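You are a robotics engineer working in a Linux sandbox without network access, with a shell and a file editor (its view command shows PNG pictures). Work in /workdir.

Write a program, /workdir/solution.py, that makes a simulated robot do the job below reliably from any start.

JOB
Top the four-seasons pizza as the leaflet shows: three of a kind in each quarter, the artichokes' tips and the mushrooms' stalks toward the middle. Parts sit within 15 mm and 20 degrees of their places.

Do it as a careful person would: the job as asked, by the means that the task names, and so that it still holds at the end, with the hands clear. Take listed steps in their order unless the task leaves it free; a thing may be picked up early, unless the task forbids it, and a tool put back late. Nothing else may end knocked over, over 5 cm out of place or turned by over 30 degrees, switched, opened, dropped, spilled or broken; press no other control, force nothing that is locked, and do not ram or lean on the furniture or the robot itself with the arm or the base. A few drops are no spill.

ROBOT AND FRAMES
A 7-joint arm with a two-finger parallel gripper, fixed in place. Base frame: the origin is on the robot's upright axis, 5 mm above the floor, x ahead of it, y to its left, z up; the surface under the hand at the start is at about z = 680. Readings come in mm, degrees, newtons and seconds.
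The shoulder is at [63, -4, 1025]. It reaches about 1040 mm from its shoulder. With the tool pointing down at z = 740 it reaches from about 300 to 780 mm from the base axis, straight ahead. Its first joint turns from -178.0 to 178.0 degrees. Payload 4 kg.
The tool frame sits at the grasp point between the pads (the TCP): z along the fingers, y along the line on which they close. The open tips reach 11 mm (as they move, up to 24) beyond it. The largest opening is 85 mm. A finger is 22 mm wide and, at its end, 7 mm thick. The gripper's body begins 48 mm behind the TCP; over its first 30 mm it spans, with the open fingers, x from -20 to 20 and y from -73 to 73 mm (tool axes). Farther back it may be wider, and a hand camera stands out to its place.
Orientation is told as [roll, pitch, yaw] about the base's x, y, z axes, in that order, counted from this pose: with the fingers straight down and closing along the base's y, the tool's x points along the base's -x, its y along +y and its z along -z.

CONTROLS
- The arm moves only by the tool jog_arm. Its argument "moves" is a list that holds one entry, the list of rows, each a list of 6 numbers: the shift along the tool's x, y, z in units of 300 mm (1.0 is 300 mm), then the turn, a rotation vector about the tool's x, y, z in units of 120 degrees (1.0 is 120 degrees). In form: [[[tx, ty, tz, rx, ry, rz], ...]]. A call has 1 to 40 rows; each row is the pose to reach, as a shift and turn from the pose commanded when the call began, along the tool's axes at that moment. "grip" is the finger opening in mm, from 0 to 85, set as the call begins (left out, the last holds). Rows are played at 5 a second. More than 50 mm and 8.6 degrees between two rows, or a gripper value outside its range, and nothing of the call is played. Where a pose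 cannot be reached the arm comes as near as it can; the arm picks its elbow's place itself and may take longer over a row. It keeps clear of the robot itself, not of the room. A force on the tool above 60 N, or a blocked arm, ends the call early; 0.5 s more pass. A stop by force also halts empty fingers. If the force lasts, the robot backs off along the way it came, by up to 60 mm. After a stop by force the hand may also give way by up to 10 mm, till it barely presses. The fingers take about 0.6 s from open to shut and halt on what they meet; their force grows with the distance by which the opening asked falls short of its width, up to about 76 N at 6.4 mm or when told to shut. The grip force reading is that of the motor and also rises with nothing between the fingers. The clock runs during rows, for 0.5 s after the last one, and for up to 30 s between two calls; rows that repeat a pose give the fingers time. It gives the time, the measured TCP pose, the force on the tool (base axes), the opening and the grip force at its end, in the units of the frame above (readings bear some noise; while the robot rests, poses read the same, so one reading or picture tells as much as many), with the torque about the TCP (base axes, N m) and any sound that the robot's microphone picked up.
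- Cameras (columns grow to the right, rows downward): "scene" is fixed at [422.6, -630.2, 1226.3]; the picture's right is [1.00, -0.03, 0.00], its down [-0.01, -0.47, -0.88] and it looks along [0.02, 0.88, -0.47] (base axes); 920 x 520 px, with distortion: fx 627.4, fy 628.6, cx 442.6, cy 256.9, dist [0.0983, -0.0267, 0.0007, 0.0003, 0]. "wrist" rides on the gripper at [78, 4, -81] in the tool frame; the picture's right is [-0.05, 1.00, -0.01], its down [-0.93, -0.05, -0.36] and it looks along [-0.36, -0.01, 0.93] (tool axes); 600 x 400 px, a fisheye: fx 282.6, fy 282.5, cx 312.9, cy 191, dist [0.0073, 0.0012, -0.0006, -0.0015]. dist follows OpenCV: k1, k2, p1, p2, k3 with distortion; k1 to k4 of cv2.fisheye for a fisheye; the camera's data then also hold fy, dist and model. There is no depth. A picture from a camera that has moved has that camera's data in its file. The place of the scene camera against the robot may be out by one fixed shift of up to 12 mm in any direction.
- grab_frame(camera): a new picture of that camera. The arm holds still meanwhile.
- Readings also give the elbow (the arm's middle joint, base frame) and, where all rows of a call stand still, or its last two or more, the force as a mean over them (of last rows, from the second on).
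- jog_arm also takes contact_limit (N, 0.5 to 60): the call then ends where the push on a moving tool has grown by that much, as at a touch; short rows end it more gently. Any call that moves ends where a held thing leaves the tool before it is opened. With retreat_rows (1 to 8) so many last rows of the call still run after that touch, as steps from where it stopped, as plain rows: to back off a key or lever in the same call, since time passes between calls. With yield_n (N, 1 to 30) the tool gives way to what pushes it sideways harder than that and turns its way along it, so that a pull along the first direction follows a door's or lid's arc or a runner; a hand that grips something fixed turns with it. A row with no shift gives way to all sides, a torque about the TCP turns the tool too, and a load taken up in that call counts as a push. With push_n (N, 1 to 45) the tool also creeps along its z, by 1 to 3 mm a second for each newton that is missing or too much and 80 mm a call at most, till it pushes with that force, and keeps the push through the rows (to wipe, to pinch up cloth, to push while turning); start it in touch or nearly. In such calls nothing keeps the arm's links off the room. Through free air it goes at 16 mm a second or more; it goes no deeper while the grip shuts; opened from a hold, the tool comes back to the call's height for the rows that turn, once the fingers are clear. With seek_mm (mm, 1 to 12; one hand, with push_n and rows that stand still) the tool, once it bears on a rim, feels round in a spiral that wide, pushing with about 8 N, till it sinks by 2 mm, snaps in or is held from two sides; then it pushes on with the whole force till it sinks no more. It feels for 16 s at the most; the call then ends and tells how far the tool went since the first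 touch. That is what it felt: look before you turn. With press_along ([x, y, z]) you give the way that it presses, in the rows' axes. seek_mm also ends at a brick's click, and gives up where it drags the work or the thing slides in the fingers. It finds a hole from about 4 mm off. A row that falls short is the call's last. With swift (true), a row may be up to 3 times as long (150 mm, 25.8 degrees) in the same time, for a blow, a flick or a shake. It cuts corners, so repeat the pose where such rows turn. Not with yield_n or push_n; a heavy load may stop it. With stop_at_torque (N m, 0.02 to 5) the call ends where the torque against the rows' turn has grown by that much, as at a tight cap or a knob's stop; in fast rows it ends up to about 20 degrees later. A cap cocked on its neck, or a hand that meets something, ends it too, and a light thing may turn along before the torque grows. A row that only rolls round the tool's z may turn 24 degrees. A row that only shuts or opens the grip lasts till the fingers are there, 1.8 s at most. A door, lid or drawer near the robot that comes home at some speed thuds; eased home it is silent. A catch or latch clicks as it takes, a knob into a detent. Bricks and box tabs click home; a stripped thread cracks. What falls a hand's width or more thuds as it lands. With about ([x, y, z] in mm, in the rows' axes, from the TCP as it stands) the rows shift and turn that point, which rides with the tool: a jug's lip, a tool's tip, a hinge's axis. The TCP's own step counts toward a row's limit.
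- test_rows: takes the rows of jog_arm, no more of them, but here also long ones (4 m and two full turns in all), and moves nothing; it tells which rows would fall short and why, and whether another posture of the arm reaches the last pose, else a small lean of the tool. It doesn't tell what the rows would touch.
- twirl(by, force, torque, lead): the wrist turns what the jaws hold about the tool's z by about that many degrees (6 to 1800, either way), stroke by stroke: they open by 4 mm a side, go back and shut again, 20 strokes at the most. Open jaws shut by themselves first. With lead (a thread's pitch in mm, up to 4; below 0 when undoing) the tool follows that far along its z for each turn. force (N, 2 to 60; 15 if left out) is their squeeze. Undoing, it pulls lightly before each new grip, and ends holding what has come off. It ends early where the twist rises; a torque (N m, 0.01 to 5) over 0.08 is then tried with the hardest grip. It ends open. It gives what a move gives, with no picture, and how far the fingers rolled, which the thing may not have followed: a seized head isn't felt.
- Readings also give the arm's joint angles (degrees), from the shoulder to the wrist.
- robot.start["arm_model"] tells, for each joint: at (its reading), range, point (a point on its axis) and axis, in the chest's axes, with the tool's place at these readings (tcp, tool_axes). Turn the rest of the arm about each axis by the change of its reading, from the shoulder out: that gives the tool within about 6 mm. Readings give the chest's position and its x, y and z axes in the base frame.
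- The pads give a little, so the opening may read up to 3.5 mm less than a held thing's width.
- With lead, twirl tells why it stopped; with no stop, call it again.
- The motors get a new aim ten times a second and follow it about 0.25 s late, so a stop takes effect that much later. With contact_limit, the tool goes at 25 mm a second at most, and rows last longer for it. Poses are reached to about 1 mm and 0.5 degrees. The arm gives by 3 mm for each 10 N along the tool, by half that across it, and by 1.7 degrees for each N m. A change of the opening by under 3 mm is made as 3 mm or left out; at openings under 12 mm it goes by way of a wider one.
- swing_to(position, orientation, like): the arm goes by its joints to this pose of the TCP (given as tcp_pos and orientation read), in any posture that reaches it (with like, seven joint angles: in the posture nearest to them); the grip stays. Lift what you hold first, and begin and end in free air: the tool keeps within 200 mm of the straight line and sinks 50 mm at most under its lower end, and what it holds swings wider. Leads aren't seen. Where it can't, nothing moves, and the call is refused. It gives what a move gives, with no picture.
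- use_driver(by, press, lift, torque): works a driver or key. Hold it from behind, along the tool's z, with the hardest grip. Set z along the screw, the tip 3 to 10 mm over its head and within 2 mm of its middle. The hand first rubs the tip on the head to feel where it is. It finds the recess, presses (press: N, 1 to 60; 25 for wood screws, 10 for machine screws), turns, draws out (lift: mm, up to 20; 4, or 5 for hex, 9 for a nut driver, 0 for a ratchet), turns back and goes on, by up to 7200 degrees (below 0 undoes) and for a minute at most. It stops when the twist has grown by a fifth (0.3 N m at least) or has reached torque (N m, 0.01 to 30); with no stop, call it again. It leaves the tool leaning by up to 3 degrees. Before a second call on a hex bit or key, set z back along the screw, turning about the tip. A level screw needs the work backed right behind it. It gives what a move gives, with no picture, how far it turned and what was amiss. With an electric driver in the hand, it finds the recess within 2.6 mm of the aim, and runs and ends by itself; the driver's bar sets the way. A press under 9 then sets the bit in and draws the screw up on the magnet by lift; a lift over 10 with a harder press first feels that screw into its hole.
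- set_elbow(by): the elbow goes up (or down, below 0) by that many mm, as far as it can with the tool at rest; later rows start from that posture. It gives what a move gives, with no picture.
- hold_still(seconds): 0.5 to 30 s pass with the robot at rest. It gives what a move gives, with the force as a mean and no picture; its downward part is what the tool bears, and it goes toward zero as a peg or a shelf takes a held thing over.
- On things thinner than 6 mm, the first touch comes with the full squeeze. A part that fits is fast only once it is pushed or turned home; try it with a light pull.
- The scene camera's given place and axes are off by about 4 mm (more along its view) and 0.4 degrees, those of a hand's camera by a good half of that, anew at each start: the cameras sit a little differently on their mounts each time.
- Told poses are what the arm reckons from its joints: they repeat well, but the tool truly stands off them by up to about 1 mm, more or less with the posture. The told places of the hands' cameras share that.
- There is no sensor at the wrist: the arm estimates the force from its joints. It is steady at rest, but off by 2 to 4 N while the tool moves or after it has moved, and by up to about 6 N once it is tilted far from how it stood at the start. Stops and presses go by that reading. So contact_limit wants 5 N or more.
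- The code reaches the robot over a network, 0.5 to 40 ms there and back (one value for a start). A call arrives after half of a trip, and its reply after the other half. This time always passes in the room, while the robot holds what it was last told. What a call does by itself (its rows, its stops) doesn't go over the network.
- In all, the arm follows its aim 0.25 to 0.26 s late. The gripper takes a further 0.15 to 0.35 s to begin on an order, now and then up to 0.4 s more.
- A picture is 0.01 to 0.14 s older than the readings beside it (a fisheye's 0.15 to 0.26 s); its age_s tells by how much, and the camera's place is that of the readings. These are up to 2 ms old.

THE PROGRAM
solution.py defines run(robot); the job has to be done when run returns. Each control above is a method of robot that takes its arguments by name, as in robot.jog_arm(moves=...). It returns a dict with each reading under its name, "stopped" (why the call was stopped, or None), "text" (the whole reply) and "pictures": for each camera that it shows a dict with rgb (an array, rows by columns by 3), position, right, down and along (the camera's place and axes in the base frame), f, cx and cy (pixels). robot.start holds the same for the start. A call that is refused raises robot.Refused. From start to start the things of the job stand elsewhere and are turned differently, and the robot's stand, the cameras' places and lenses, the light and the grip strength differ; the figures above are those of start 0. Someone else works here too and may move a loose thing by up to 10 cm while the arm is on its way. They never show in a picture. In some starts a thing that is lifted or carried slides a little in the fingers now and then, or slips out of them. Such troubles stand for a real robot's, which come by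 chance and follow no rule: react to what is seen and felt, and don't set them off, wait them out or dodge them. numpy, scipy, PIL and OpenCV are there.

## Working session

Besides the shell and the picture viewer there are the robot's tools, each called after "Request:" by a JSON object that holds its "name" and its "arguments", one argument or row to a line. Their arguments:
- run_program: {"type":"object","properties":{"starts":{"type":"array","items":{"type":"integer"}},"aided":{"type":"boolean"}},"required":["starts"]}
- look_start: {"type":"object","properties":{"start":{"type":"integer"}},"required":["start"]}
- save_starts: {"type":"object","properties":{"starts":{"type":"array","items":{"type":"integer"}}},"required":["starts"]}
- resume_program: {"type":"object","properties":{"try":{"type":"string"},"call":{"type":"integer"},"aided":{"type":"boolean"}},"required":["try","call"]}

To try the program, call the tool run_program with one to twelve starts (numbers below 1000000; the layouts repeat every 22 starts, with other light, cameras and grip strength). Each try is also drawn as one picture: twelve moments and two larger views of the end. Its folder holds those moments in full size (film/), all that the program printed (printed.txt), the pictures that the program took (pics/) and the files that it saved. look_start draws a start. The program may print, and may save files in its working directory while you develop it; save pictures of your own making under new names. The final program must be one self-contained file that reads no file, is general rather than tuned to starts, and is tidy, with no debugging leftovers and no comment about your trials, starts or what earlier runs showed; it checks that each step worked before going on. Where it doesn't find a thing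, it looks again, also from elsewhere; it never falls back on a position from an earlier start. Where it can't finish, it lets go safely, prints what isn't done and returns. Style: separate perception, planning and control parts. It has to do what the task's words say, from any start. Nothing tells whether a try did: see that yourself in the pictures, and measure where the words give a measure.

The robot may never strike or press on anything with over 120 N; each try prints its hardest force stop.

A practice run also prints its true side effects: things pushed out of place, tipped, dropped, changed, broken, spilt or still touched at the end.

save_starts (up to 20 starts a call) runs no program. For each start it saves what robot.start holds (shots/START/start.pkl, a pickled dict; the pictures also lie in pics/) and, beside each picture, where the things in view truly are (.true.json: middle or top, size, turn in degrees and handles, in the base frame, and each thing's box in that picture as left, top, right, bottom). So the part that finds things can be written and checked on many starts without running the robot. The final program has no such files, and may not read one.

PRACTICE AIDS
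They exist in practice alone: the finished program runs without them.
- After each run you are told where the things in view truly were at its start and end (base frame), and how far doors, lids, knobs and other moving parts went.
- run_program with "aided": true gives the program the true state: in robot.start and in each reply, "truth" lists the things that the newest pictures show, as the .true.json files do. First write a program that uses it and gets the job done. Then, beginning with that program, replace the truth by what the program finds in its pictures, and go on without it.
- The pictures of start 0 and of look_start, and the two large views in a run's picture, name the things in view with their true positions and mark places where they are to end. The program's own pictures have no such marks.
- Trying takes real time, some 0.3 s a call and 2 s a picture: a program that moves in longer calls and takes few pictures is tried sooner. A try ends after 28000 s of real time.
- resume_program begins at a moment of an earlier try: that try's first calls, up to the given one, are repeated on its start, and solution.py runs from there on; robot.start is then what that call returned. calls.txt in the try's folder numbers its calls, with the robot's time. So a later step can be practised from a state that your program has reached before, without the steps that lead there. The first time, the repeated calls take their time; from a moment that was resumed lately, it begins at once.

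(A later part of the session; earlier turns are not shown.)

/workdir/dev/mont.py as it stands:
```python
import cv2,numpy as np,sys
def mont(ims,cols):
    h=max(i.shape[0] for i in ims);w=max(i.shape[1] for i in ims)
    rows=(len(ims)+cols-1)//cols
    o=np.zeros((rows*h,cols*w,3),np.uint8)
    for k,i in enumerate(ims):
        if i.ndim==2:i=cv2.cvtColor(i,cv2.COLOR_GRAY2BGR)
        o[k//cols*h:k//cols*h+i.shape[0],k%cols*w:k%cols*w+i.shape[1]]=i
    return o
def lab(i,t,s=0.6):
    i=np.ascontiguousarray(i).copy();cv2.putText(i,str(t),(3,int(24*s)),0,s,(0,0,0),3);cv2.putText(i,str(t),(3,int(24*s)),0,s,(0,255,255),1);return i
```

```bash
cd /workdir; cat > dev/tr.py <<'E'
import json,pickle,numpy as np
KINDS=('artichoke quarter','mushroom slice','ham rose','olive')
def shot(s):
    d=pickle.load(open(f'/workdir/shots/{s}/start.pkl','rb'))
    T={}
    for c in('scene','wrist'):
        for t in json.load(open(f'/workdir/shots/{s}/pics/000_{c}.true.json'))['things']:
            T[(t['name'],tuple(t.get('centre',t.get('top',()))))]=t
    return d,list(T.values())
E
python3 - <<'E'
import sys;sys.path.insert(0,'dev')
from tr import *
import collections
N=collections.Counter();K=set()
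for s in range(40):
    d,T=shot(s)
    for t in T:N[t['name']]+=1;K|=set(t)
    pz=[t for t in T if t['name']=='pizza base'] or [t for t in T if t['name']=='pizza tin']
    if not pz: print(s,'nopizza',len(T));continue
    pz=pz[0]
    parts=[t for t in T if t['name'] in KINDS]
    sz={t['name'][0]:[int(v) for v in t['size']] for t in parts}
    r=[np.hypot(*t['centre'][:2]) for t in parts]
    dp=[np.hypot(*(np.array(t['centre'])-pz['centre'])[:2]) for t in parts]
    print(s,int(d['tcp_pos'][2]),pz['name'][6],[int(v) for v in pz['centre']],int(pz['size'][0]),int(pz['size'][2]),pz['yaw'],len(parts),*[sz.get(k) for k in 'amho'],'r',int(min(r)),int(max(r)),'dp',int(max(dp)),[(t['name'][0],t['tilt']) for t in parts if t['tilt']>3])
print(N,K)
E
```

```text
0 964 b [486, 320, 692] 251 17 -90.0 12 [39, 25, 12] [32, 35, 12] [30, 30, 15] [24, 17, 18] r 467 854 dp 466 []
1 1057 b [461, 58, 802] 266 18 -33.0 12 [42, 27, 13] [34, 37, 12] [32, 32, 16] [26, 18, 19] r 326 809 dp 557 []
2 nopizza 13
3 983 b [394, 400, 667] 264 16 -12.0 12 [41, 26, 11] [33, 37, 10] [32, 32, 14] [26, 18, 16] r 468 898 dp 450 []
4 nopizza 14
5 1060 b [459, -86, 738] 270 19 -50.0 12 [42, 27, 13] [34, 38, 13] [33, 33, 17] [26, 18, 20] r 385 724 dp 514 []
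6 1026 b [349, 495, 716] 278 17 -1.0 12 [43, 28, 12] [35, 39, 11] [34, 34, 15] [27, 19, 18] r 510 841 dp 453 []
7 1120 b [375, 384, 850] 290 19 -57.0 12 [45, 29, 13] [37, 40, 13] [35, 35, 17] [28, 20, 20] r 461 826 dp 473 []
8 926 b [515, 293, 699] 265 19 -21.0 12 [41, 26, 13] [33, 37, 12] [32, 32, 17] [26, 18, 20] r 483 895 dp 512 []
9 1080 b [523, 84, 852] 312 20 -60.0 12 [49, 31, 14] [39, 44, 13] [38, 38, 18] [30, 21, 21] r 405 815 dp 500 []
10 1001 b [433, 324, 773] 286 20 -87.0 12 [45, 28, 14] [36, 40, 13] [35, 35, 18] [28, 20, 21] r 419 895 dp 459 []
11 1136 b [552, 156, 829] 281 20 -91.0 12 [44, 28, 14] [35, 39, 13] [34, 34, 18] [27, 19, 21] r 441 920 dp 566 []
12 997 b [373, 478, 755] 250 18 -30.0 12 [39, 25, 12] [31, 35, 12] [30, 30, 16] [24, 17, 19] r 445 895 dp 464 []
13 981 b [435, 243, 739] 279 17 -112.0 12 [44, 28, 12] [35, 39, 11] [34, 34, 15] [27, 19, 18] r 375 777 dp 470 []
14 1010 b [446, 260, 711] 274 16 -44.0 12 [43, 27, 11] [35, 38, 11] [33, 33, 14] [27, 19, 17] r 385 799 dp 485 []
15 1092 b [358, -360, 840] 275 19 -78.0 12 [43, 27, 13] [35, 38, 13] [33, 33, 17] [27, 19, 20] r 382 766 dp 550 []
16 1119 b [527, 106, 806] 304 18 -25.0 12 [47, 30, 12] [38, 42, 12] [37, 37, 16] [30, 21, 19] r 462 848 dp 516 []
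17 nopizza 16
18 972 b [421, 365, 731] 278 17 -102.0 12 [43, 28, 12] [35, 39, 11] [34, 34, 15] [27, 19, 18] r 412 803 dp 482 []
19 1091 b [440, -308, 795] 298 19 -129.0 12 [47, 30, 13] [38, 42, 13] [36, 36, 17] [29, 20, 20] r 477 812 dp 489 []
20 918 b [405, -309, 682] 257 17 -141.0 12 [40, 26, 11] [32, 36, 11] [31, 31, 15] [25, 18, 17] r 464 829 dp 507 []
21 954 b [572, 97, 677] 271 18 -60.0 12 [42, 27, 12] [34, 38, 12] [33, 33, 16] [26, 19, 19] r 468 796 dp 491 []
22 954 b [486, 321, 692] 251 17 -90.0 12 [39, 25, 12] [32, 35, 12] [30, 30, 15] [24, 17, 18] r 467 854 dp 465 []
23 1042 b [461, 59, 802] 266 18 -33.0 12 [42, 27, 13] [34, 37, 12] [32, 32, 16] [26, 18, 19] r 326 809 dp 556 []
24 982 b [458, 65, 747] 291 18 -107.0 12 [46, 29, 13] [37, 41, 12] [35, 35, 16] [28, 20, 19] r 281 798 dp 484 []
25 917 b [394, 400, 667] 264 16 -12.0 12 [41, 26, 11] [33, 37, 10] [32, 32, 14] [26, 18, 16] r 468 898 dp 450 []
26 1004 b [325, 433, 725] 273 19 -56.0 12 [43, 27, 13] [34, 38, 13] [33, 33, 17] [26, 19, 20] r 452 882 dp 498 []
27 1035 b [459, -86, 738] 270 19 -50.0 12 [42, 27, 13] [34, 38, 13] [33, 33, 17] [26, 18, 20] r 385 724 dp 514 []
28 nopizza 13
29 1140 b [375, 384, 850] 290 19 -58.0 12 [45, 29, 13] [37, 40, 13] [35, 35, 17] [28, 20, 20] r 461 826 dp 473 []
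30 nopizza 16
31 1168 b [523, 84, 852] 312 20 -60.0 12 [49, 31, 14] [39, 44, 13] [38, 38, 18] [30, 21, 21] r 405 816 dp 501 []
32 1073 b [433, 324, 773] 286 20 -87.0 12 [45, 28, 14] [36, 40, 13] [35, 35, 18] [28, 20, 21] r 419 895 dp 459 []
33 1135 b [552, 156, 829] 281 20 -91.0 12 [44, 28, 14] [35, 39, 13] [34, 34, 18] [27, 19, 21] r 441 920 dp 566 []
34 nopizza 13
35 984 b [435, 243, 739] 279 17 -112.0 12 [44, 28, 12] [35, 39, 11] [34, 34, 15] [27, 19, 18] r 376 777 dp 470 []
36 982 b [446, 260, 711] 274 16 -44.0 12 [43, 27, 11] [35, 38, 11] [33, 33, 14] [27, 19, 17] r 385 799 dp 485 []
37 nopizza 13
38 1093 b [527, 106, 806] 304 18 -25.0 12 [47, 30, 12] [38, 42, 12] [37, 37, 16] [30, 21, 19] r 461 848 dp 516 []
39 983 b [473, 243, 710] 250 17 0.0 12 [39, 25, 12] [32, 35, 12] [30, 30, 15] [24, 17, 18] r 380 817 dp 466 []
Counter({'artichoke quarter': 120, 'mushroom slice': 120, 'ham rose': 120, 'olive': 120, 'pizza base': 33, 'pizza tin': 30, 'artichoke dish': 22, 'mushroom dish': 17, 'ham dish': 16, 'olive dish': 11, 'pizza leaflet': 6, 'sealed water bottle': 2, 'portion ring': 2, 'colour button': 1, 'drink can': 1}) {'centre', 'name', 'foot_top_z', 'tilt', 'size', 'yaw', 'box'}
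```

View /workdir/runs/003_start10/pics/000_scene.png

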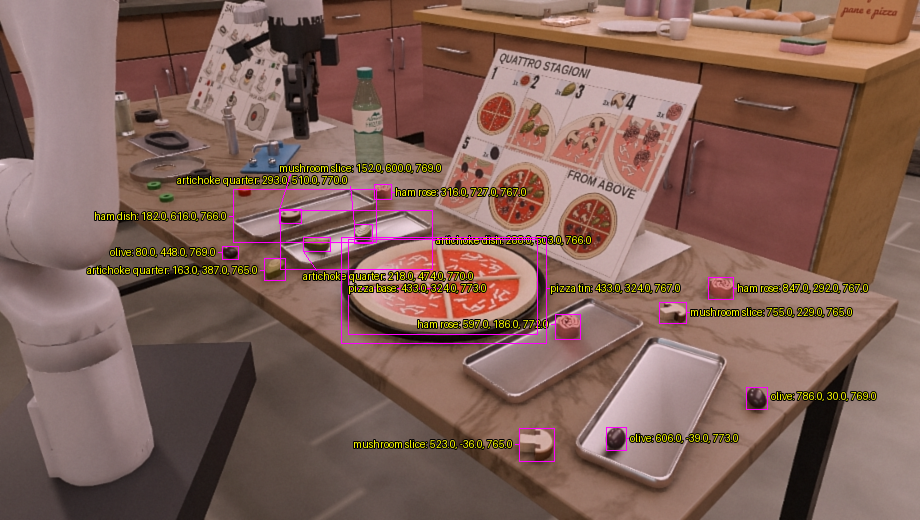

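```bash
cd /workdir; cat > dev/base0.py <<'E'
import numpy as np, cv2, time, pickle, json
from scipy.spatial.transform import Rotation as Rot
DOWN=np.diag([-1.,1.,-1.])
def R_of(o): return Rot.from_euler('xyz',o,degrees=True).as_matrix()@DOWN
def o_of(R): return Rot.from_matrix(R@DOWN).as_euler('xyz',degrees=True)
def Rz(a): return Rot.from_euler('z',a,degrees=True).as_matrix()
class Arm:
    def __init__(s,robot):
        s.r=robot; s.last=robot.start
    @property
    def p(s): return np.array(s.last['tcp_pos'])
    @property
    def R(s): return R_of(s.last['orientation'])
    def rows(s,p,R,step=45,turn=8):
        d=s.R.T@(np.array(p)-s.p); w=Rot.from_matrix(s.R.T@R).as_rotvec(degrees=True)
        n=int(max(1,np.ceil(np.linalg.norm(d)/step),np.ceil(np.linalg.norm(w)/turn)))
        return [list(map(float,np.r_[d*k/n/300,w*k/n/120])) for k in range(1,n+1)]
    def go(s,p,R=None,step=45,**kw):
        R=s.R if R is None else R
        t=time.time()
        s.last=s.r.jog_arm(moves=[s.rows(p,R,step)],**kw)
        l=s.last
        print('go',np.round(p,1),'->',l['tcp_pos'],l['orientation'],'F',l['contact_force'],'w',l['gripper_width'],l['grasp_force'],l['stopped'],'t',l['time'],round(time.time()-t,2),list(l.get('pictures',{})),l['joint angles'])
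        return l
    def swing(s,p,R,like=None):
        t=time.time()
        kw={} if like is None else {'like':like}
        s.last=l=s.r.swing_to(position=list(map(float,p)),orientation=list(map(float,o_of(R))),**kw)
        print('swing',np.round(p,1),'->',l['tcp_pos'],l['orientation'],l['stopped'],'t',l['time'],round(time.time()-t,2),l['joint angles'])
    def pic(s,c='wrist'):
        t=time.time()
        r=s.r.grab_frame(camera=c); print('pic',round(time.time()-t,2),r.get('time'))
        return r
E
cat dev/base0.py > solution.py; cat >> solution.py <<'E'
def run(robot):
    import os
    print(os.getcwd(),os.cpu_count())
    a=Arm(robot)
    T=robot.start['truth']; print(type(T), str(T)[:300])
    if isinstance(T,dict): T=T.get('things',T)
    zt=680
    def over(xy,h,yaw):
        R=Rz(yaw)@DOWN
        a.go(np.r_[xy,zt+h]-R@np.array([78,4,-81]),R)
        return a.pic()
    r=over([486,320],330,0); print(r.keys()); print(r['text'][:1500]); print(a.last['text'][:1500])
    over([440,320],230,0)
    over([590,370],300,0)
    over([546,87],170,-30)
    over([590,131],170,-30)
    over([496,-20],170,-30)
    over([777,239],170,-100)
    a.go([560,150,950],Rz(-40)@DOWN)
    # touch the table
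    a.go([440,100,720],Rz(-40)@DOWN,grip=30)
    a.go([440,100,695],contact_limit=6); print(a.last['text'][:600])
    a.go([440,100,780],grip=50)
    a.go([590,131,780]); a.pic()
    a.go([590,131,710]); a.pic()
    for g in (36,33,30,27):
        a.go(a.p,grip=g)
    a.pic()
    a.go([590,131,780]); a.pic()
    a.go([450,350,780]); a.pic()
    a.go([450,350,730])
    a.go([450,350,715],contact_limit=6)
    a.go(a.p,grip=38)
    a.go([450,350,800]); a.pic(); a.pic('scene')
E
```

```text
(no output)
```

Request:
{"name": "run_program", "arguments": {
  "starts": [0],
  "aided": true
}}

```text
start 0: the program ran to its end; ended at 34 s after 37 calls; force stops 0; side effects: none; picture: runs/004_start0/film.png
truly, at the start (base frame, mm): artichoke quarter middle [165.0, 658.0, 686.0], turned -177.0 degrees; artichoke quarter middle [777.0, 239.0, 686.0], turned 173.0 degrees; artichoke quarter middle [454.0, 690.0, 686.0], turned 10.0 degrees; mushroom slice middle [546.0, 87.0, 690.0], turned -70.0 degrees; mushroom slice middle [345.0, 620.0, 690.0], turned 133.0 degrees; mushroom slice middle [217.0, 414.0, 686.0], turned -35.0 degrees; ham rose middle [499.0, 590.0, 688.0], turned 61.0 degrees; ham rose middle [590.0, 131.0, 692.0], turned -80.0 degrees; ham rose middle [263.0, 618.0, 692.0], turned -31.0 degrees; olive middle [626.0, -107.0, 689.0], turned 114.0 degrees; olive middle [838.0, 166.0, 689.0], turned -148.0 degrees; olive middle [496.0, -20.0, 689.0], turned 141.0 degrees; pizza base middle [486.0, 320.0, 692.0], turned -90.0 degrees; pizza tin middle [486.0, 320.0, 687.0], turned -90.0 degrees; artichoke dish middle [362.0, 491.0, 687.0], turned -55.0 degrees; mushroom dish middle [605.0, 134.0, 687.0], turned -53.0 degrees
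truly, at the end (base frame, mm): artichoke quarter middle [165.0, 658.0, 686.0], turned -177.0 degrees; artichoke quarter middle [777.0, 239.0, 686.0], turned 173.0 degrees; artichoke quarter middle [454.0, 690.0, 686.0], turned 10.0 degrees; mushroom slice middle [546.0, 87.0, 690.0], turned -70.0 degrees; mushroom slice middle [345.0, 620.0, 690.0], turned 133.0 degrees; mushroom slice middle [217.0, 414.0, 686.0], turned -35.0 degrees; ham rose middle [499.0, 590.0, 688.0], turned 61.0 degrees; ham rose middle [632.0, 137.0, 692.0], turned -79.0 degrees; ham rose middle [263.0, 618.0, 692.0], turned -31.0 degrees; olive middle [626.0, -107.0, 689.0], turned 114.0 degrees; olive middle [838.0, 166.0, 689.0], turned -148.0 degrees; olive middle [496.0, -20.0, 689.0], turned 141.0 degrees; pizza base middle [486.0, 319.0, 692.0], turned -90.0 degrees; pizza tin middle [486.0, 320.0, 687.0], turned -90.0 degrees; artichoke dish middle [362.0, 491.0, 687.0], turned -55.0 degrees; mushroom dish middle [605.0, 134.0, 687.0], turned -53.0 degrees
, 2.4, 117.4, -6.3, 16.4, 131.4]
elbow: [353.9, 80.0, 1315.0]
joints allow a turn about the tool's z of: [360.0, -110.0]
chest position: [-0.1, 0.0, 1024.9]
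chest axes: [[1.0, 0.0, 0.0], [0.0, 1.0, 0.0], [0.0, 0.0, 1.0]]
stopped in row 1: the force on the tool changed by as much as was asked; the commanded pose now lies on the row's line, as far along as the tool got
go [440 100 780] -> [439.4, 99.2, 780.1] [0.1, 0.0, -40.0] F [-1.5, -0.2, 0.8] w 49.9 0.2 None t 19.9 0.97 [] [16.7, 35.5, 3.2, 116.6, -4.1, 28.0, 129.5]
go [590 131 780] -> [590.5, 131.6, 778.7] [-0.2, 0.2, -40.1] F [-2.0, -1.6, 0.8] w 49.9 0.0 None t 21.2 0.76 [] [16.0, 48.8, 3.9, 83.9, -4.1, 47.7, 129.3]
pic 0.8 None
go [590 131 710] -> [590.1, 130.8, 710.0] [0.0, 0.1, -40.0] F [-0.1, -0.8, 2.1] w 49.9 0.2 None t 22.3 0.89 [] [16.0, 55.5, 4.0, 85.2, -5.3, 39.5, 130.4]
pic 0.78 None
go [590.1 130.8 710. ] -> [590.1, 130.8, 709.9] [0.0, 0.1, -40.0] F [0.0, -0.8, 2.2] w 35.8 0.0 None t 23.4 0.64 [] [16.0, 55.5, 4.0, 85.3, -5.3, 39.5, 130.4]
go [590.1 130.8 709.9] -> [590.0, 130.9, 709.9] [0.0, 0.1, -40.0] F [0.0, -0.8, 2.2] w 32.6 0.1 None t 24.6 0.67 [] [16.0, 55.5, 4.0, 85.3, -5.3, 39.5, 130.4]
go [590.  130.9 709.9] -> [590.1, 130.8, 709.9] [0.0, 0.1, -40.0] F [0.0, -0.8, 2.2] w 30.1 0.1 None t 25.9 1.02 [] [16.0, 55.5, 4.0, 85.3, -5.3, 39.5, 130.4]
go [590.1 130.8 709.9] -> [590.0, 130.8, 709.9] [0.0, 0.1, -40.0] F [0.0, -0.8, 2.2] w 26.9 0.1 None t 27.1 0.63 [] [16.0, 55.5, 4.0, 85.3, -5.3, 39.5, 130.4]
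pic 0.82 None
go [590 131 780] -> [590.1, 130.7, 780.2] [0.0, 0.1, -40.0] F [-1.6, -0.4, 1.1] w 26.9 0.2 None t 28.0 0.59 [] [16.6, 48.5, 5.2, 84.3, -5.4, 47.4, 130.4]
pic 0.79 None
go [450 350 780] -> [451.1, 351.1, 779.7] [-0.1, -0.1, -40.1] F [-2.2, -0.2, 1.0] w 26.9 0.1 None t 29.7 1.0 [] [45.6, 46.6, 6.2, 89.1, -6.2, 44.7, 103.1]
pic 1.07 None
go [450 350 730] -> [449.6, 350.2, 729.7] [-0.2, 0.1, -40.1] F [-0.8, -1.5, 2.5] w 26.9 0.0 None t 30.6 0.61 [] [45.5, 51.6, 6.3, 90.2, -8.1, 38.8, 104.6]
go [450 350 715] -> [450.0, 350.0, 715.5] [-0.2, 0.1, -40.1] F [-0.9, -1.7, 2.5] w 26.9 0.1 None t 31.8 0.64 [] [45.2, 53.2, 6.0, 90.2, -8.1, 37.3, 104.7]
go [450.  350.  715.5] -> [450.0, 350.0, 715.5] [-0.2, 0.1, -40.1] F [-0.8, -1.8, 2.3] w 38.1 0.0 None t 32.9 0.7 [] [45.2, 53.2, 6.0, 90.2, -8.1, 37.3, 104.7]
go [450 350 800] -> [450.5, 349.5, 801.0] [-0.1, 0.2, -40.1] F [-1.2, -0.3, 0.5] w 38.1 0.0 None t 33.8 0.57 [] [45.2, 44.4, 6.0, 88.7, -5.9, 47.2, 103.0]
pic 0.83 None
pic 0.96 None
```

```bash
cd /workdir; ls runs/004_start0 runs/004_start0/pics; head -c 5500 runs/004_start0/printed.txt | cut -c1-260; python3 - <<'E'
import sys,glob;sys.path.insert(0,'dev')
from mont import *
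f=sorted(glob.glob('runs/004_start0/pics/*wrist.png'))
cv2.imwrite('view/a.jpg',mont([lab(cv2.imread(x),x[-13:]) for x in f[:12]],3),[1,92])
E
```

```text
runs/004_start0:
calls.txt
film
film.png
pics
printed.txt
solution.py

runs/004_start0/pics:
000_scene.json
000_scene.png
000_wrist.json
000_wrist.png
002_wrist.json
002_wrist.png
004_wrist.json
004_wrist.png
007_wrist.json
007_wrist.png
009_wrist.json
009_wrist.png
011_wrist.json
011_wrist.png
013_wrist.json
013_wrist.png
016_wrist.json
016_wrist.png
023_wrist.json
023_wrist.png
025_wrist.json
025_wrist.png
031_wrist.json
031_wrist.png
033_wrist.json
033_wrist.png
036_wrist.json
036_wrist.png
041_wrist.json
041_wrist.png
042_scene.json
042_scene.png
/workdir/runs/004_start0 2
<class 'list'> [{'name': 'artichoke quarter', 'centre': [165.0, 658.0, 686.0], 'size': [39.0, 25.0, 12.0], 'yaw': -177.0, 'tilt': 0, 'foot_top_z': [680.0, 692.0]}, {'name': 'artichoke quarter', 'centre': [777.0, 239.0, 686.0], 'size': [39.0, 25.0, 12.0], 'yaw'
go [564. 316. 929.] -> [563.5, 315.8, 929.0] [0.0, 0.0, 0.0] F [-2.1, -1.6, 2.1] w 85.1 0.0 None t 2.3 1.27 [] [28.4, 44.5, -7.7, 62.0, 5.6, 73.8, 144.6]
pic 1.17 None
dict_keys(['stopped', 'text', 'taken', 'truth', 'pictures'])
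taken
time: 2.3
tcp_pos: [563.5, 315.8, 929.0]
orientation: [0.0, 0.0, 0.0]
contact_force: [-2.1, -1.6, 2.1]
moment: [0.16, -0.38, -0.08]
gripper_width: 85.1
grasp_force: 0.0
joint angles: [28.4, 44.5, -7.7, 62.0, 5.6, 73.8, 144.6]
elbow: [321.9, 134.9, 1326.2]
joints allow a turn about the tool's z of: [350.0, -50.0]
chest position: [-0.1, 0.0, 1024.9]
chest axes: [[1.0, 0.0, 0.0], [0.0, 1.0, 0.0], [0.0, 0.0, 1.0]]
go [518. 316. 829.] -> [518.7, 316.7, 828.2] [0.0, 0.0, 0.0] F [-1.9, -0.8, 1.1] w 85.1 0.0 None t 4.2 1.01 [] [29.9, 46.1, -8.3, 79.4, 7.3, 55.1, 140.1]
pic 0.76 None
go [668. 366. 899.] -> [667.9, 365.7, 898.9] [0.0, 0.1, 0.1] F [-1.8, -0.1, 1.1] w 85.1 0.1 None t 6.2 1.18 [] [30.6, 71.7, -4.2, 9.0, 4.0, 99.4, 148.8]
pic 1.12 None
go [611.5  44.5 769. ] -> [611.5, 43.9, 769.6] [0.1, -0.1, -30.1] F [-0.2, -0.4, 1.7] w 85.1 0.0 None t 8.8 1.47 [] [5.5, 50.1, 1.9, 83.1, -2.1, 46.6, 147.1]
pic 0.86 None
go [655.5  88.5 769. ] -> [654.9, 88.9, 768.5] [-0.2, -0.1, -29.9] F [-2.2, -1.8, 0.9] w 85.1 0.1 None t 9.7 0.61 [] [9.5, 55.6, 2.0, 70.4, -1.8, 54.1, 142.7]
pic 0.8 None
go [561.5 -62.5 769. ] -> [561.4, -62.3, 769.6] [0.5, 0.3, -29.9] F [-1.2, -0.3, -0.1] w 85.1 0.0 None t 11.0 0.82 [] [-7.1, 45.8, 0.8, 93.8, -1.7, 40.5, 159.0]
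pic 0.83 None
go [759.5 162.9 769. ] -> [760.3, 162.5, 765.8] [-0.2, -0.6, -100.4] F [-1.1, 0.0, 1.3] w 85.1 0.1 None t 13.4 1.33 [] [16.4, 76.9, 20.1, 21.9, -19.2, 82.9, 70.5]
pic 1.28 None
go [560 150 950] -> [559.7, 148.4, 950.2] [0.5, -0.2, -39.6] F [-0.4, -0.6, 1.4] w 85.1 0.1 None t 15.7 1.29 [] [20.9, 32.7, 7.7, 79.8, -4.6, 67.3, 127.7]
go [440 100 720] -> [438.4, 100.1, 719.8] [0.0, 0.1, -40.0] F [-0.2, -1.0, 0.9] w 30.1 0.0 None t 17.4 1.03 [] [16.6, 44.0, 2.9, 117.7, -6.6, 18.5, 131.7]
go [440 100 695] -> [440.0, 100.5, 703.5] [0.0, 0.1, -40.0] F [-1.5, -2.8, 3.1] w 30.1 0.0 stopped in row 1: the force on the tool changed by as much as was asked; the commanded pose now lies on the row's line, as far along as the tool got t 19.0 0.93 [] [16.2
time: 19.0
tcp_pos: [440.0, 100.5, 703.5]
orientation: [0.0, 0.1, -40.0]
contact_force: [-1.5, -2.8, 3.1]
moment: [0.39, -0.28, 0.12]
gripper_width: 30.1
grasp_force: 0.0
joint angles: [16.2, 46.4, 2.4, 117.4, -6.3, 16.4, 131.4]
elbow: [353.9, 80.0, 1315.0]
joints allow a turn about the tool's z of: [360.0, -110.0]
chest position: [-0.1, 0.0, 1024.9]
chest axes: [[1.0, 0.0, 0.0], [0.0, 1.0, 0.0], [0.0, 0.0, 1.0]]
stopped in row 1: the force on the tool changed by as much as was asked; the commanded pose now lies on the row's line, as far along as the tool got
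go [440 100 780] -> [439.4, 99.2, 780.1] [0.1, 0.0, -40.0] F [-1.5, -0.2, 0.8] w 49.9 0.2 None t 19.9 0.97 [] [16.7, 35.5, 3.2, 116.6, -4.1, 28.0, 129.5]
go [590 131 780] -> [590.5, 131.6, 778.7] [-0.2, 0.2, -40.1] F [-2.0, -1.6, 0.8] w 49.9 0.0 None t 21.2 0.76 [] [16.0, 48.8, 3.9, 83.9, -4.1, 47.7, 129.3]
pic 0.8 None
go [590 131 710] -> [590.1, 130.8, 710.0] [0.0, 0.1, -40.0] F [-0.1, -0.8, 2.1] w 49.9 0.2 None t 22.3 0.89 [] [16.0, 55.5, 4.0, 85.2, -5.3, 39.5, 130.4]
pic 0.78 None
go [590.1 130.8 710. ] -> [590.1, 130.8, 709.9] [0.0, 0.1, -40.0] F [0.0, -0.8, 2.2] w 35.8 0.0 None t 23.4 0.64 [] [16.0, 55.5, 4.0, 85.3, -5.3, 39.5, 130.4]
go [590.1 130.8 709.9] -> [590.0, 130.9, 709.9] [0.0, 0.1, -40.0] F [0.0, -0.8, 2.2] w 32.6 0.1 None t 24.6 0.67 [] [16.0, 55.5, 4.0, 85.3, -5.3, 39.5, 130.4]
go [590.  130.9 709.9] -> [590.1, 130.8, 709.9] [0.0, 0.1, -40.0] F [0.0, -0.8, 2.2] w 30.1 0.1 None t 25.9 1.02 [] [16.0, 55.5, 4.0, 85.3, -5.3, 39.5, 130.4]
go [590.1 130.8 709.9] -> [590.0, 130.8, 709.9] [0.0, 0.1, -40.0] F [0.0, -0.8, 2.2] w 26.9 0.1 None t 27.1 0.63 [] [16.0, 55.5, 4.0, 85.3, -5.3, 39.5, 130.4]
pic 0.82 None
go [590 131 780] -> [590.1, 130.7, 780.2] [0.0, 0.1, -40.0] F [-1.6, -0.4, 1.1] w 26.9 0.2 None t 28.0 0.59 [] [16.6, 48.5, 5.2, 84.3, -5.4, 47.4, 130.4]
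pic 0.79 None
go [450 350 780] -> [451.1, 351.1, 779.7] [-0.1, -0.1, -40.1] F [-2.2, -0.2, 1.0] w 26.9 0.1 None t 29.7 1.0 [] [45.6, 46.6, 6.2, 89.1, -6.2, 44.7, 103.1]
pic 1.07 None
go [450 350 730] -> [449.6, 350.2, 729.7] [-0.2, 0.1, -40.1] F [-0.8, -1.5, 2.5] w 26.9 0.0 None t 30.6 0.61 [] [45.5, 51.6, 6.3, 90.2, -8.1, 38.8, 104.6]
go [450 350 715] -> [450.0, 350.0, 715.5] [-0.2, 0.1, -40.1] F [-0.9, -1.7, 2.5] w 26.9 0.1 None t 31.8 0.64 [] [45.2, 53.2, 6.0, 90.2, -8.1, 37.3, 104.7]
go [450.  350.  715.5] -> [450.0, 350.0, 715.5] [-0.2, 0.1, -40.1] F [-0.8, -1.8, 2.3] w 38.1 0.0 None t 32.9 0.7 [] [45.2, 53.2, 6.0, 90.2, -8.1, 37.3, 104.7]
go [450 350 800] -> [450.5, 349.5, 801.0] [-0.1, 0.2, -40.1] F [-1.2, -0.3, 0.5] w 38.1 0.0 None t 33.8 0.57 [] [45.2, 44.4, 6.0, 88.7, -5.9, 47.2, 103.0]
pic 0.83 None
pic 0.96 None
```

View /workdir/view/a.jpg

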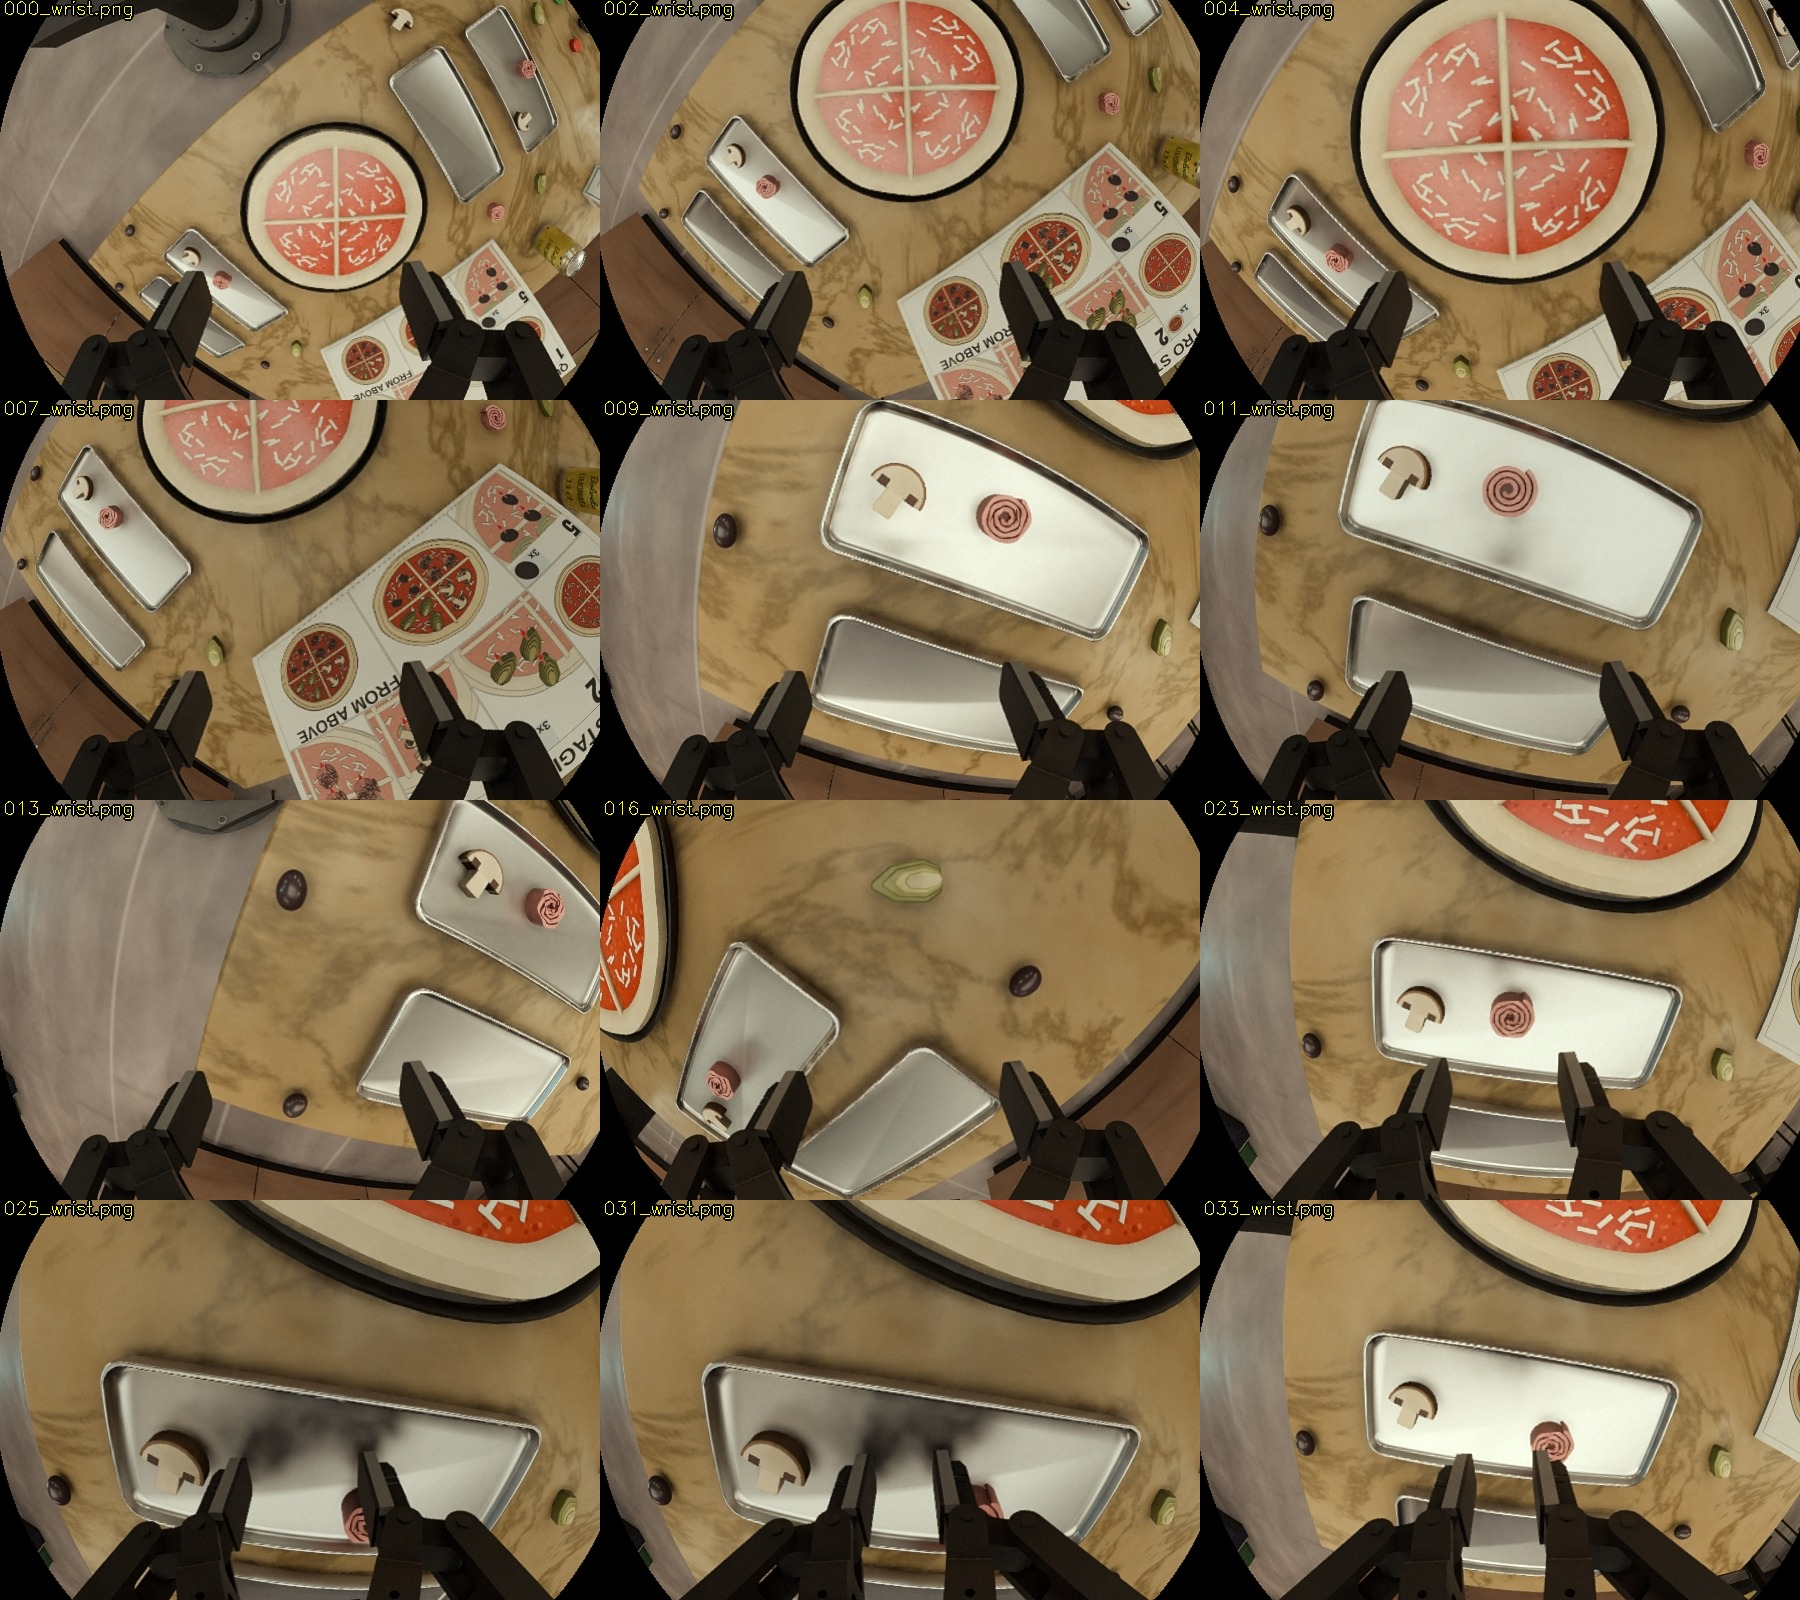

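```bash
cd /workdir; cat > dev/cam.py <<'E'
import numpy as np,cv2,json
class Cam:
    def __init__(s,d):
        s.p=np.array(d['position'],float);A=np.array([d['right'],d['down'],d['along']],float)
        u,_,v=np.linalg.svd(A);s.A=u@v
        s.f=np.array([d['f'],d.get('fy',d['f'])]);s.c=np.array([d['cx'],d['cy']]);s.k=np.array(d['dist'],float);s.fish=d['model']=='fisheye';s.rgb=d.get('rgb')
        s.K=np.array([[s.f[0],0,s.c[0]],[0,s.f[1],s.c[1]],[0,0,1]])
    def proj(s,P):
        q=(np.asarray(P,float)-s.p)@s.A.T;k=s.k
        if s.fish:
            r=np.hypot(q[...,0],q[...,1])+1e-9;t=np.arctan2(r,q[...,2]);t2=t*t
            d=t*(1+t2*(k[0]+t2*(k[1]+t2*(k[2]+t2*k[3]))))
            return q[...,:2]*(d/r)[...,None]*s.f+s.c
        x=q[...,0]/q[...,2];y=q[...,1]/q[...,2];r2=np.minimum(x*x+y*y,2);g=1+r2*(k[0]+r2*(k[1]+r2*k[4]))
        return np.stack([x*g+2*k[2]*x*y+k[3]*(r2+2*x*x),y*g+k[2]*(r2+2*y*y)+2*k[3]*x*y],-1)*s.f+s.c
    def ray(s,uv):
        uv=np.asarray(uv,float).reshape(-1,1,2)
        n=(cv2.fisheye.undistortPoints(uv,s.K,s.k) if s.fish else cv2.undistortPoints(uv,s.K,s.k))[:,0]
        d=np.c_[n,np.ones(len(n))]@s.A
        return d/np.linalg.norm(d,axis=1)[:,None]
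    def plane(s,o,ex,ey,w,h,res):
        u,v=np.meshgrid((np.arange(w)-(w-1)/2)*res,(np.arange(h)-(h-1)/2)*res)
        uv=s.proj(np.array(o)+u[...,None]*np.array(ex)+v[...,None]*np.array(ey)).astype(np.float32)
        return cv2.remap(s.rgb,uv[...,0],uv[...,1],cv2.INTER_CUBIC)
def load(f):
    d=json.load(open(f[:-4]+'.json'));d['rgb']=cv2.imread(f);return Cam(d)
def tri(cs,uvs):
    A=np.zeros((3,3));b=np.zeros(3)
    for c,uv in zip(cs,uvs):
        d=c.ray(uv)[0];M=np.eye(3)-np.outer(d,d);A+=M;b+=M@c.p
    return np.linalg.solve(A,b)
E
python3 - <<'E'
import sys;sys.path.insert(0,'dev')
from tr import *;from cam import *;from mont import *
for s in range(40):
    d,T=shot(s)
    for t in T:
        if t['name'] in('pizza leaflet','sealed water bottle','portion ring','colour button','drink can'):print(s,{k:v for k,v in t.items() if k!='box'})
P='runs/004_start0/pics/'
c=[load(P+x) for x in('002_wrist.png','007_wrist.png','000_scene.png')]
print(tri(c,[(355,310),(319,266),(616,239)]))
print(tri(c,[(297,301),(252,257),(639,287)]),tri(c,[(508,142),(498,63),(483,213)]))
ims=[]
for s in [0,1,5,7,8,9,13,14,15,16,19,21]:
    d,T=shot(s);pz=[t for t in T if t['name']=='pizza base'][0]
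    c=load(f'shots/{s}/pics/000_wrist.png');a=np.radians(pz['yaw'])
    ims.append(lab(c.plane(pz['centre'],[np.cos(a),np.sin(a),0],[np.sin(a),-np.cos(a),0],300,300,pz['size'][0]/260),s))
    print(s,pz['yaw'],[t['yaw'] for t in T if 'dish' in t['name']],[t['size'] for t in T if 'dish' in t['name']][:1],[t['size'] for t in T if 'tin' in t['name']][:1],pz['size'])
cv2.imwrite('view/a.jpg',mont(ims,4),[1,92])
E
```

```text
1 {'name': 'pizza leaflet', 'centre': [768.0, 30.0, 925.0], 'size': [454.0, 207.0, 271.0], 'yaw': -89.0, 'tilt': 0, 'foot_top_z': [789.0, 1060.0]}
2 {'name': 'sealed water bottle', 'centre': [423.0, 671.0, 838.0], 'size': [60.0, 60.0, 208.0], 'yaw': 32.0, 'tilt': 0, 'foot_top_z': [733.0, 942.0]}
17 {'name': 'portion ring', 'centre': [80.0, 718.0, 702.0], 'size': [21.0, 21.0, 8.0], 'yaw': 0.0, 'tilt': 0, 'foot_top_z': [698.0, 706.0]}
17 {'name': 'colour button', 'centre': [187.0, 743.0, 705.0], 'size': [25.0, 25.0, 14.0], 'yaw': -5.0, 'tilt': 0, 'foot_top_z': [698.0, 712.0]}
20 {'name': 'pizza leaflet', 'centre': [707.0, -374.0, 805.0], 'size': [380.0, 177.0, 270.0], 'yaw': -121.0, 'tilt': 0, 'foot_top_z': [670.0, 940.0]}
23 {'name': 'pizza leaflet', 'centre': [768.0, 30.0, 925.0], 'size': [454.0, 207.0, 271.0], 'yaw': -89.0, 'tilt': 0, 'foot_top_z': [789.0, 1060.0]}
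24 {'name': 'pizza leaflet', 'centre': [770.0, -80.0, 859.0], 'size': [401.0, 178.0, 251.0], 'yaw': -111.0, 'tilt': 0, 'foot_top_z': [733.0, 985.0]}
29 {'name': 'drink can', 'centre': [-13.0, 724.0, 898.0], 'size': [71.0, 71.0, 124.0], 'yaw': -6.0, 'tilt': 0, 'foot_top_z': [836.0, 960.0]}
30 {'name': 'sealed water bottle', 'centre': [208.0, 470.0, 789.0], 'size': [60.0, 60.0, 207.0], 'yaw': -13.0, 'tilt': 0, 'foot_top_z': [686.0, 893.0]}
30 {'name': 'portion ring', 'centre': [54.0, 733.0, 690.0], 'size': [22.0, 22.0, 8.0], 'yaw': -16.0, 'tilt': 0, 'foot_top_z': [686.0, 694.0]}
35 {'name': 'pizza leaflet', 'centre': [716.0, 480.0, 858.0], 'size': [377.0, 182.0, 262.0], 'yaw': -56.0, 'tilt': 0, 'foot_top_z': [726.0, 989.0]}
36 {'name': 'pizza leaflet', 'centre': [751.0, 346.0, 827.0], 'size': [393.0, 188.0, 256.0], 'yaw': -61.0, 'tilt': 0, 'foot_top_z': [699.0, 955.0]}
[766.69685957 369.31487962 731.10380081]
[788.6756376  285.29941165 681.16572243] [550.61111377 606.63440747 670.00847283]
0 -90.0 [-55.0, -53.0] [[95.0, 224.0, 14.0]] [[273.0, 273.0, 14.0]] [251.0, 251.0, 17.0]
1 -33.0 [-81.0] [[97.0, 253.0, 16.0]] [[289.0, 289.0, 15.0]] [266.0, 266.0, 18.0]
5 -50.0 [-106.0, -103.0] [[96.0, 249.0, 15.0]] [[293.0, 293.0, 16.0]] [270.0, 270.0, 19.0]
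7 -57.0 [-42.0, 139.0] [[106.0, 255.0, 14.0]] [[315.0, 315.0, 16.0]] [290.0, 290.0, 19.0]
8 -21.0 [-57.0, -46.0] [[89.0, 230.0, 13.0]] [[288.0, 288.0, 16.0]] [265.0, 265.0, 19.0]
9 -60.0 [-89.0, -90.0] [[101.0, 237.0, 16.0]] [[339.0, 339.0, 17.0]] [312.0, 312.0, 20.0]
13 -112.0 [-61.0, -56.0] [[89.0, 217.0, 13.0]] [[304.0, 304.0, 14.0]] [279.0, 279.0, 17.0]
14 -44.0 [-52.0, -51.0] [[87.0, 226.0, 13.0]] [[298.0, 298.0, 13.0]] [274.0, 274.0, 16.0]
15 -78.0 [37.0, -134.0] [[96.0, 247.0, 16.0]] [[298.0, 298.0, 16.0]] [275.0, 275.0, 19.0]
16 -25.0 [-96.0] [[101.0, 249.0, 15.0]] [[330.0, 330.0, 15.0]] [304.0, 304.0, 18.0]
19 -129.0 [-118.0, -126.0] [[98.0, 228.0, 15.0]] [[324.0, 324.0, 16.0]] [298.0, 298.0, 19.0]
21 -60.0 [-76.0, -68.0] [[98.0, 224.0, 13.0]] [[294.0, 294.0, 15.0]] [271.0, 271.0, 18.0]
```

View /workdir/view/a.jpg

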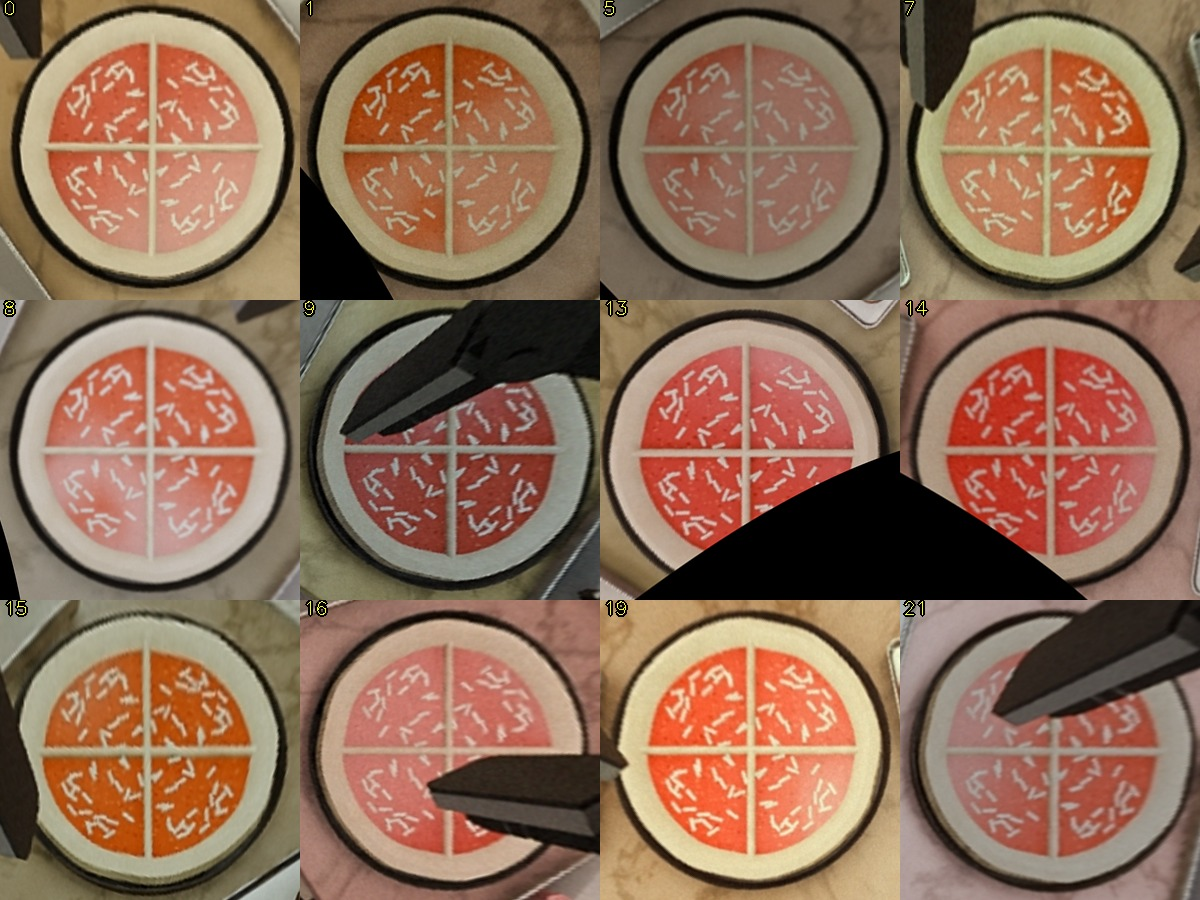

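```bash
cd /workdir; cat dev/base0.py > solution.py; cat >> solution.py <<'E'
def run(robot):
    a=Arm(robot)
    T=robot.start['truth']
    first=robot.start['tcp_pos'][2]<1000
    if first: P=np.array([767,369,731.]);yaw=-53.5;zt=680
    else: P=np.array([703,-129,846.]);yaw=-89;zt=789
    ex=Rz(yaw)[:,0];ey=Rz(yaw)[:,1];l=np.radians(38)
    z=ey*np.cos(l)-np.array([0,0,np.sin(l)]);up=ey*np.sin(l)+np.array([0,0,np.cos(l)])
    x=ex;R=np.c_[x,np.cross(z,x),z]
    C=np.array([78,0,-83])
    pz=[t for t in T if t['name']=='pizza base'][0]
    a.swing(np.r_[pz['centre'][:2],zt+260],Rz(yaw+180)@DOWN)
    a.go(P-z*220-R@C+up*20,R);a.pic()
    for dx,dy,d in((0,10,150),(0,10,118),(7,15,118),(-9,20,118),(-25,20,118),(-110,20,130)):
        a.go(P-z*d-R@C+up*dy+ex*dx,R,contact_limit=10);robot.hold_still(seconds=0.5);a.pic()
    a.go(P-z*220-R@C+up*20,R)
    a.go(np.r_[pz['centre'][:2],zt+200],Rz(yaw+180)@DOWN)
    R=a.R
    a.go(np.r_[pz['centre'][:2],zt+200]-R@C+R[:,0]*50,R);robot.hold_still(seconds=0.5);a.pic()
    for k in ('artichoke quarter','mushroom slice','ham rose','olive'):
        t=min((t for t in T if t['name']==k),key=lambda t:np.linalg.norm(np.array(t['centre'])-np.array(pz['centre'])-ex*200))
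        c=np.array(t['centre']);print(t)
        if np.hypot(*c[:2])>760: R=Rz(yaw+30)@DOWN
        else: R=Rz(yaw)@DOWN
        a.swing(np.r_[a.p[:2],zt+200],R)
        a.go(c+[0,0,220]-R@C,R)
        a.go(c+[0,0,118]-R@C,R,contact_limit=10);robot.hold_still(seconds=0.5);a.pic()
        a.go(c+[0,0,118]-R@C+R[:,0]*40,R,contact_limit=10);robot.hold_still(seconds=0.5);a.pic()
        a.go(a.p+[0,0,130])
        a.go(np.r_[np.array(pz['centre'])[:2]+ex[:2]*150,zt+200])
E
```

```text
(no output)
```

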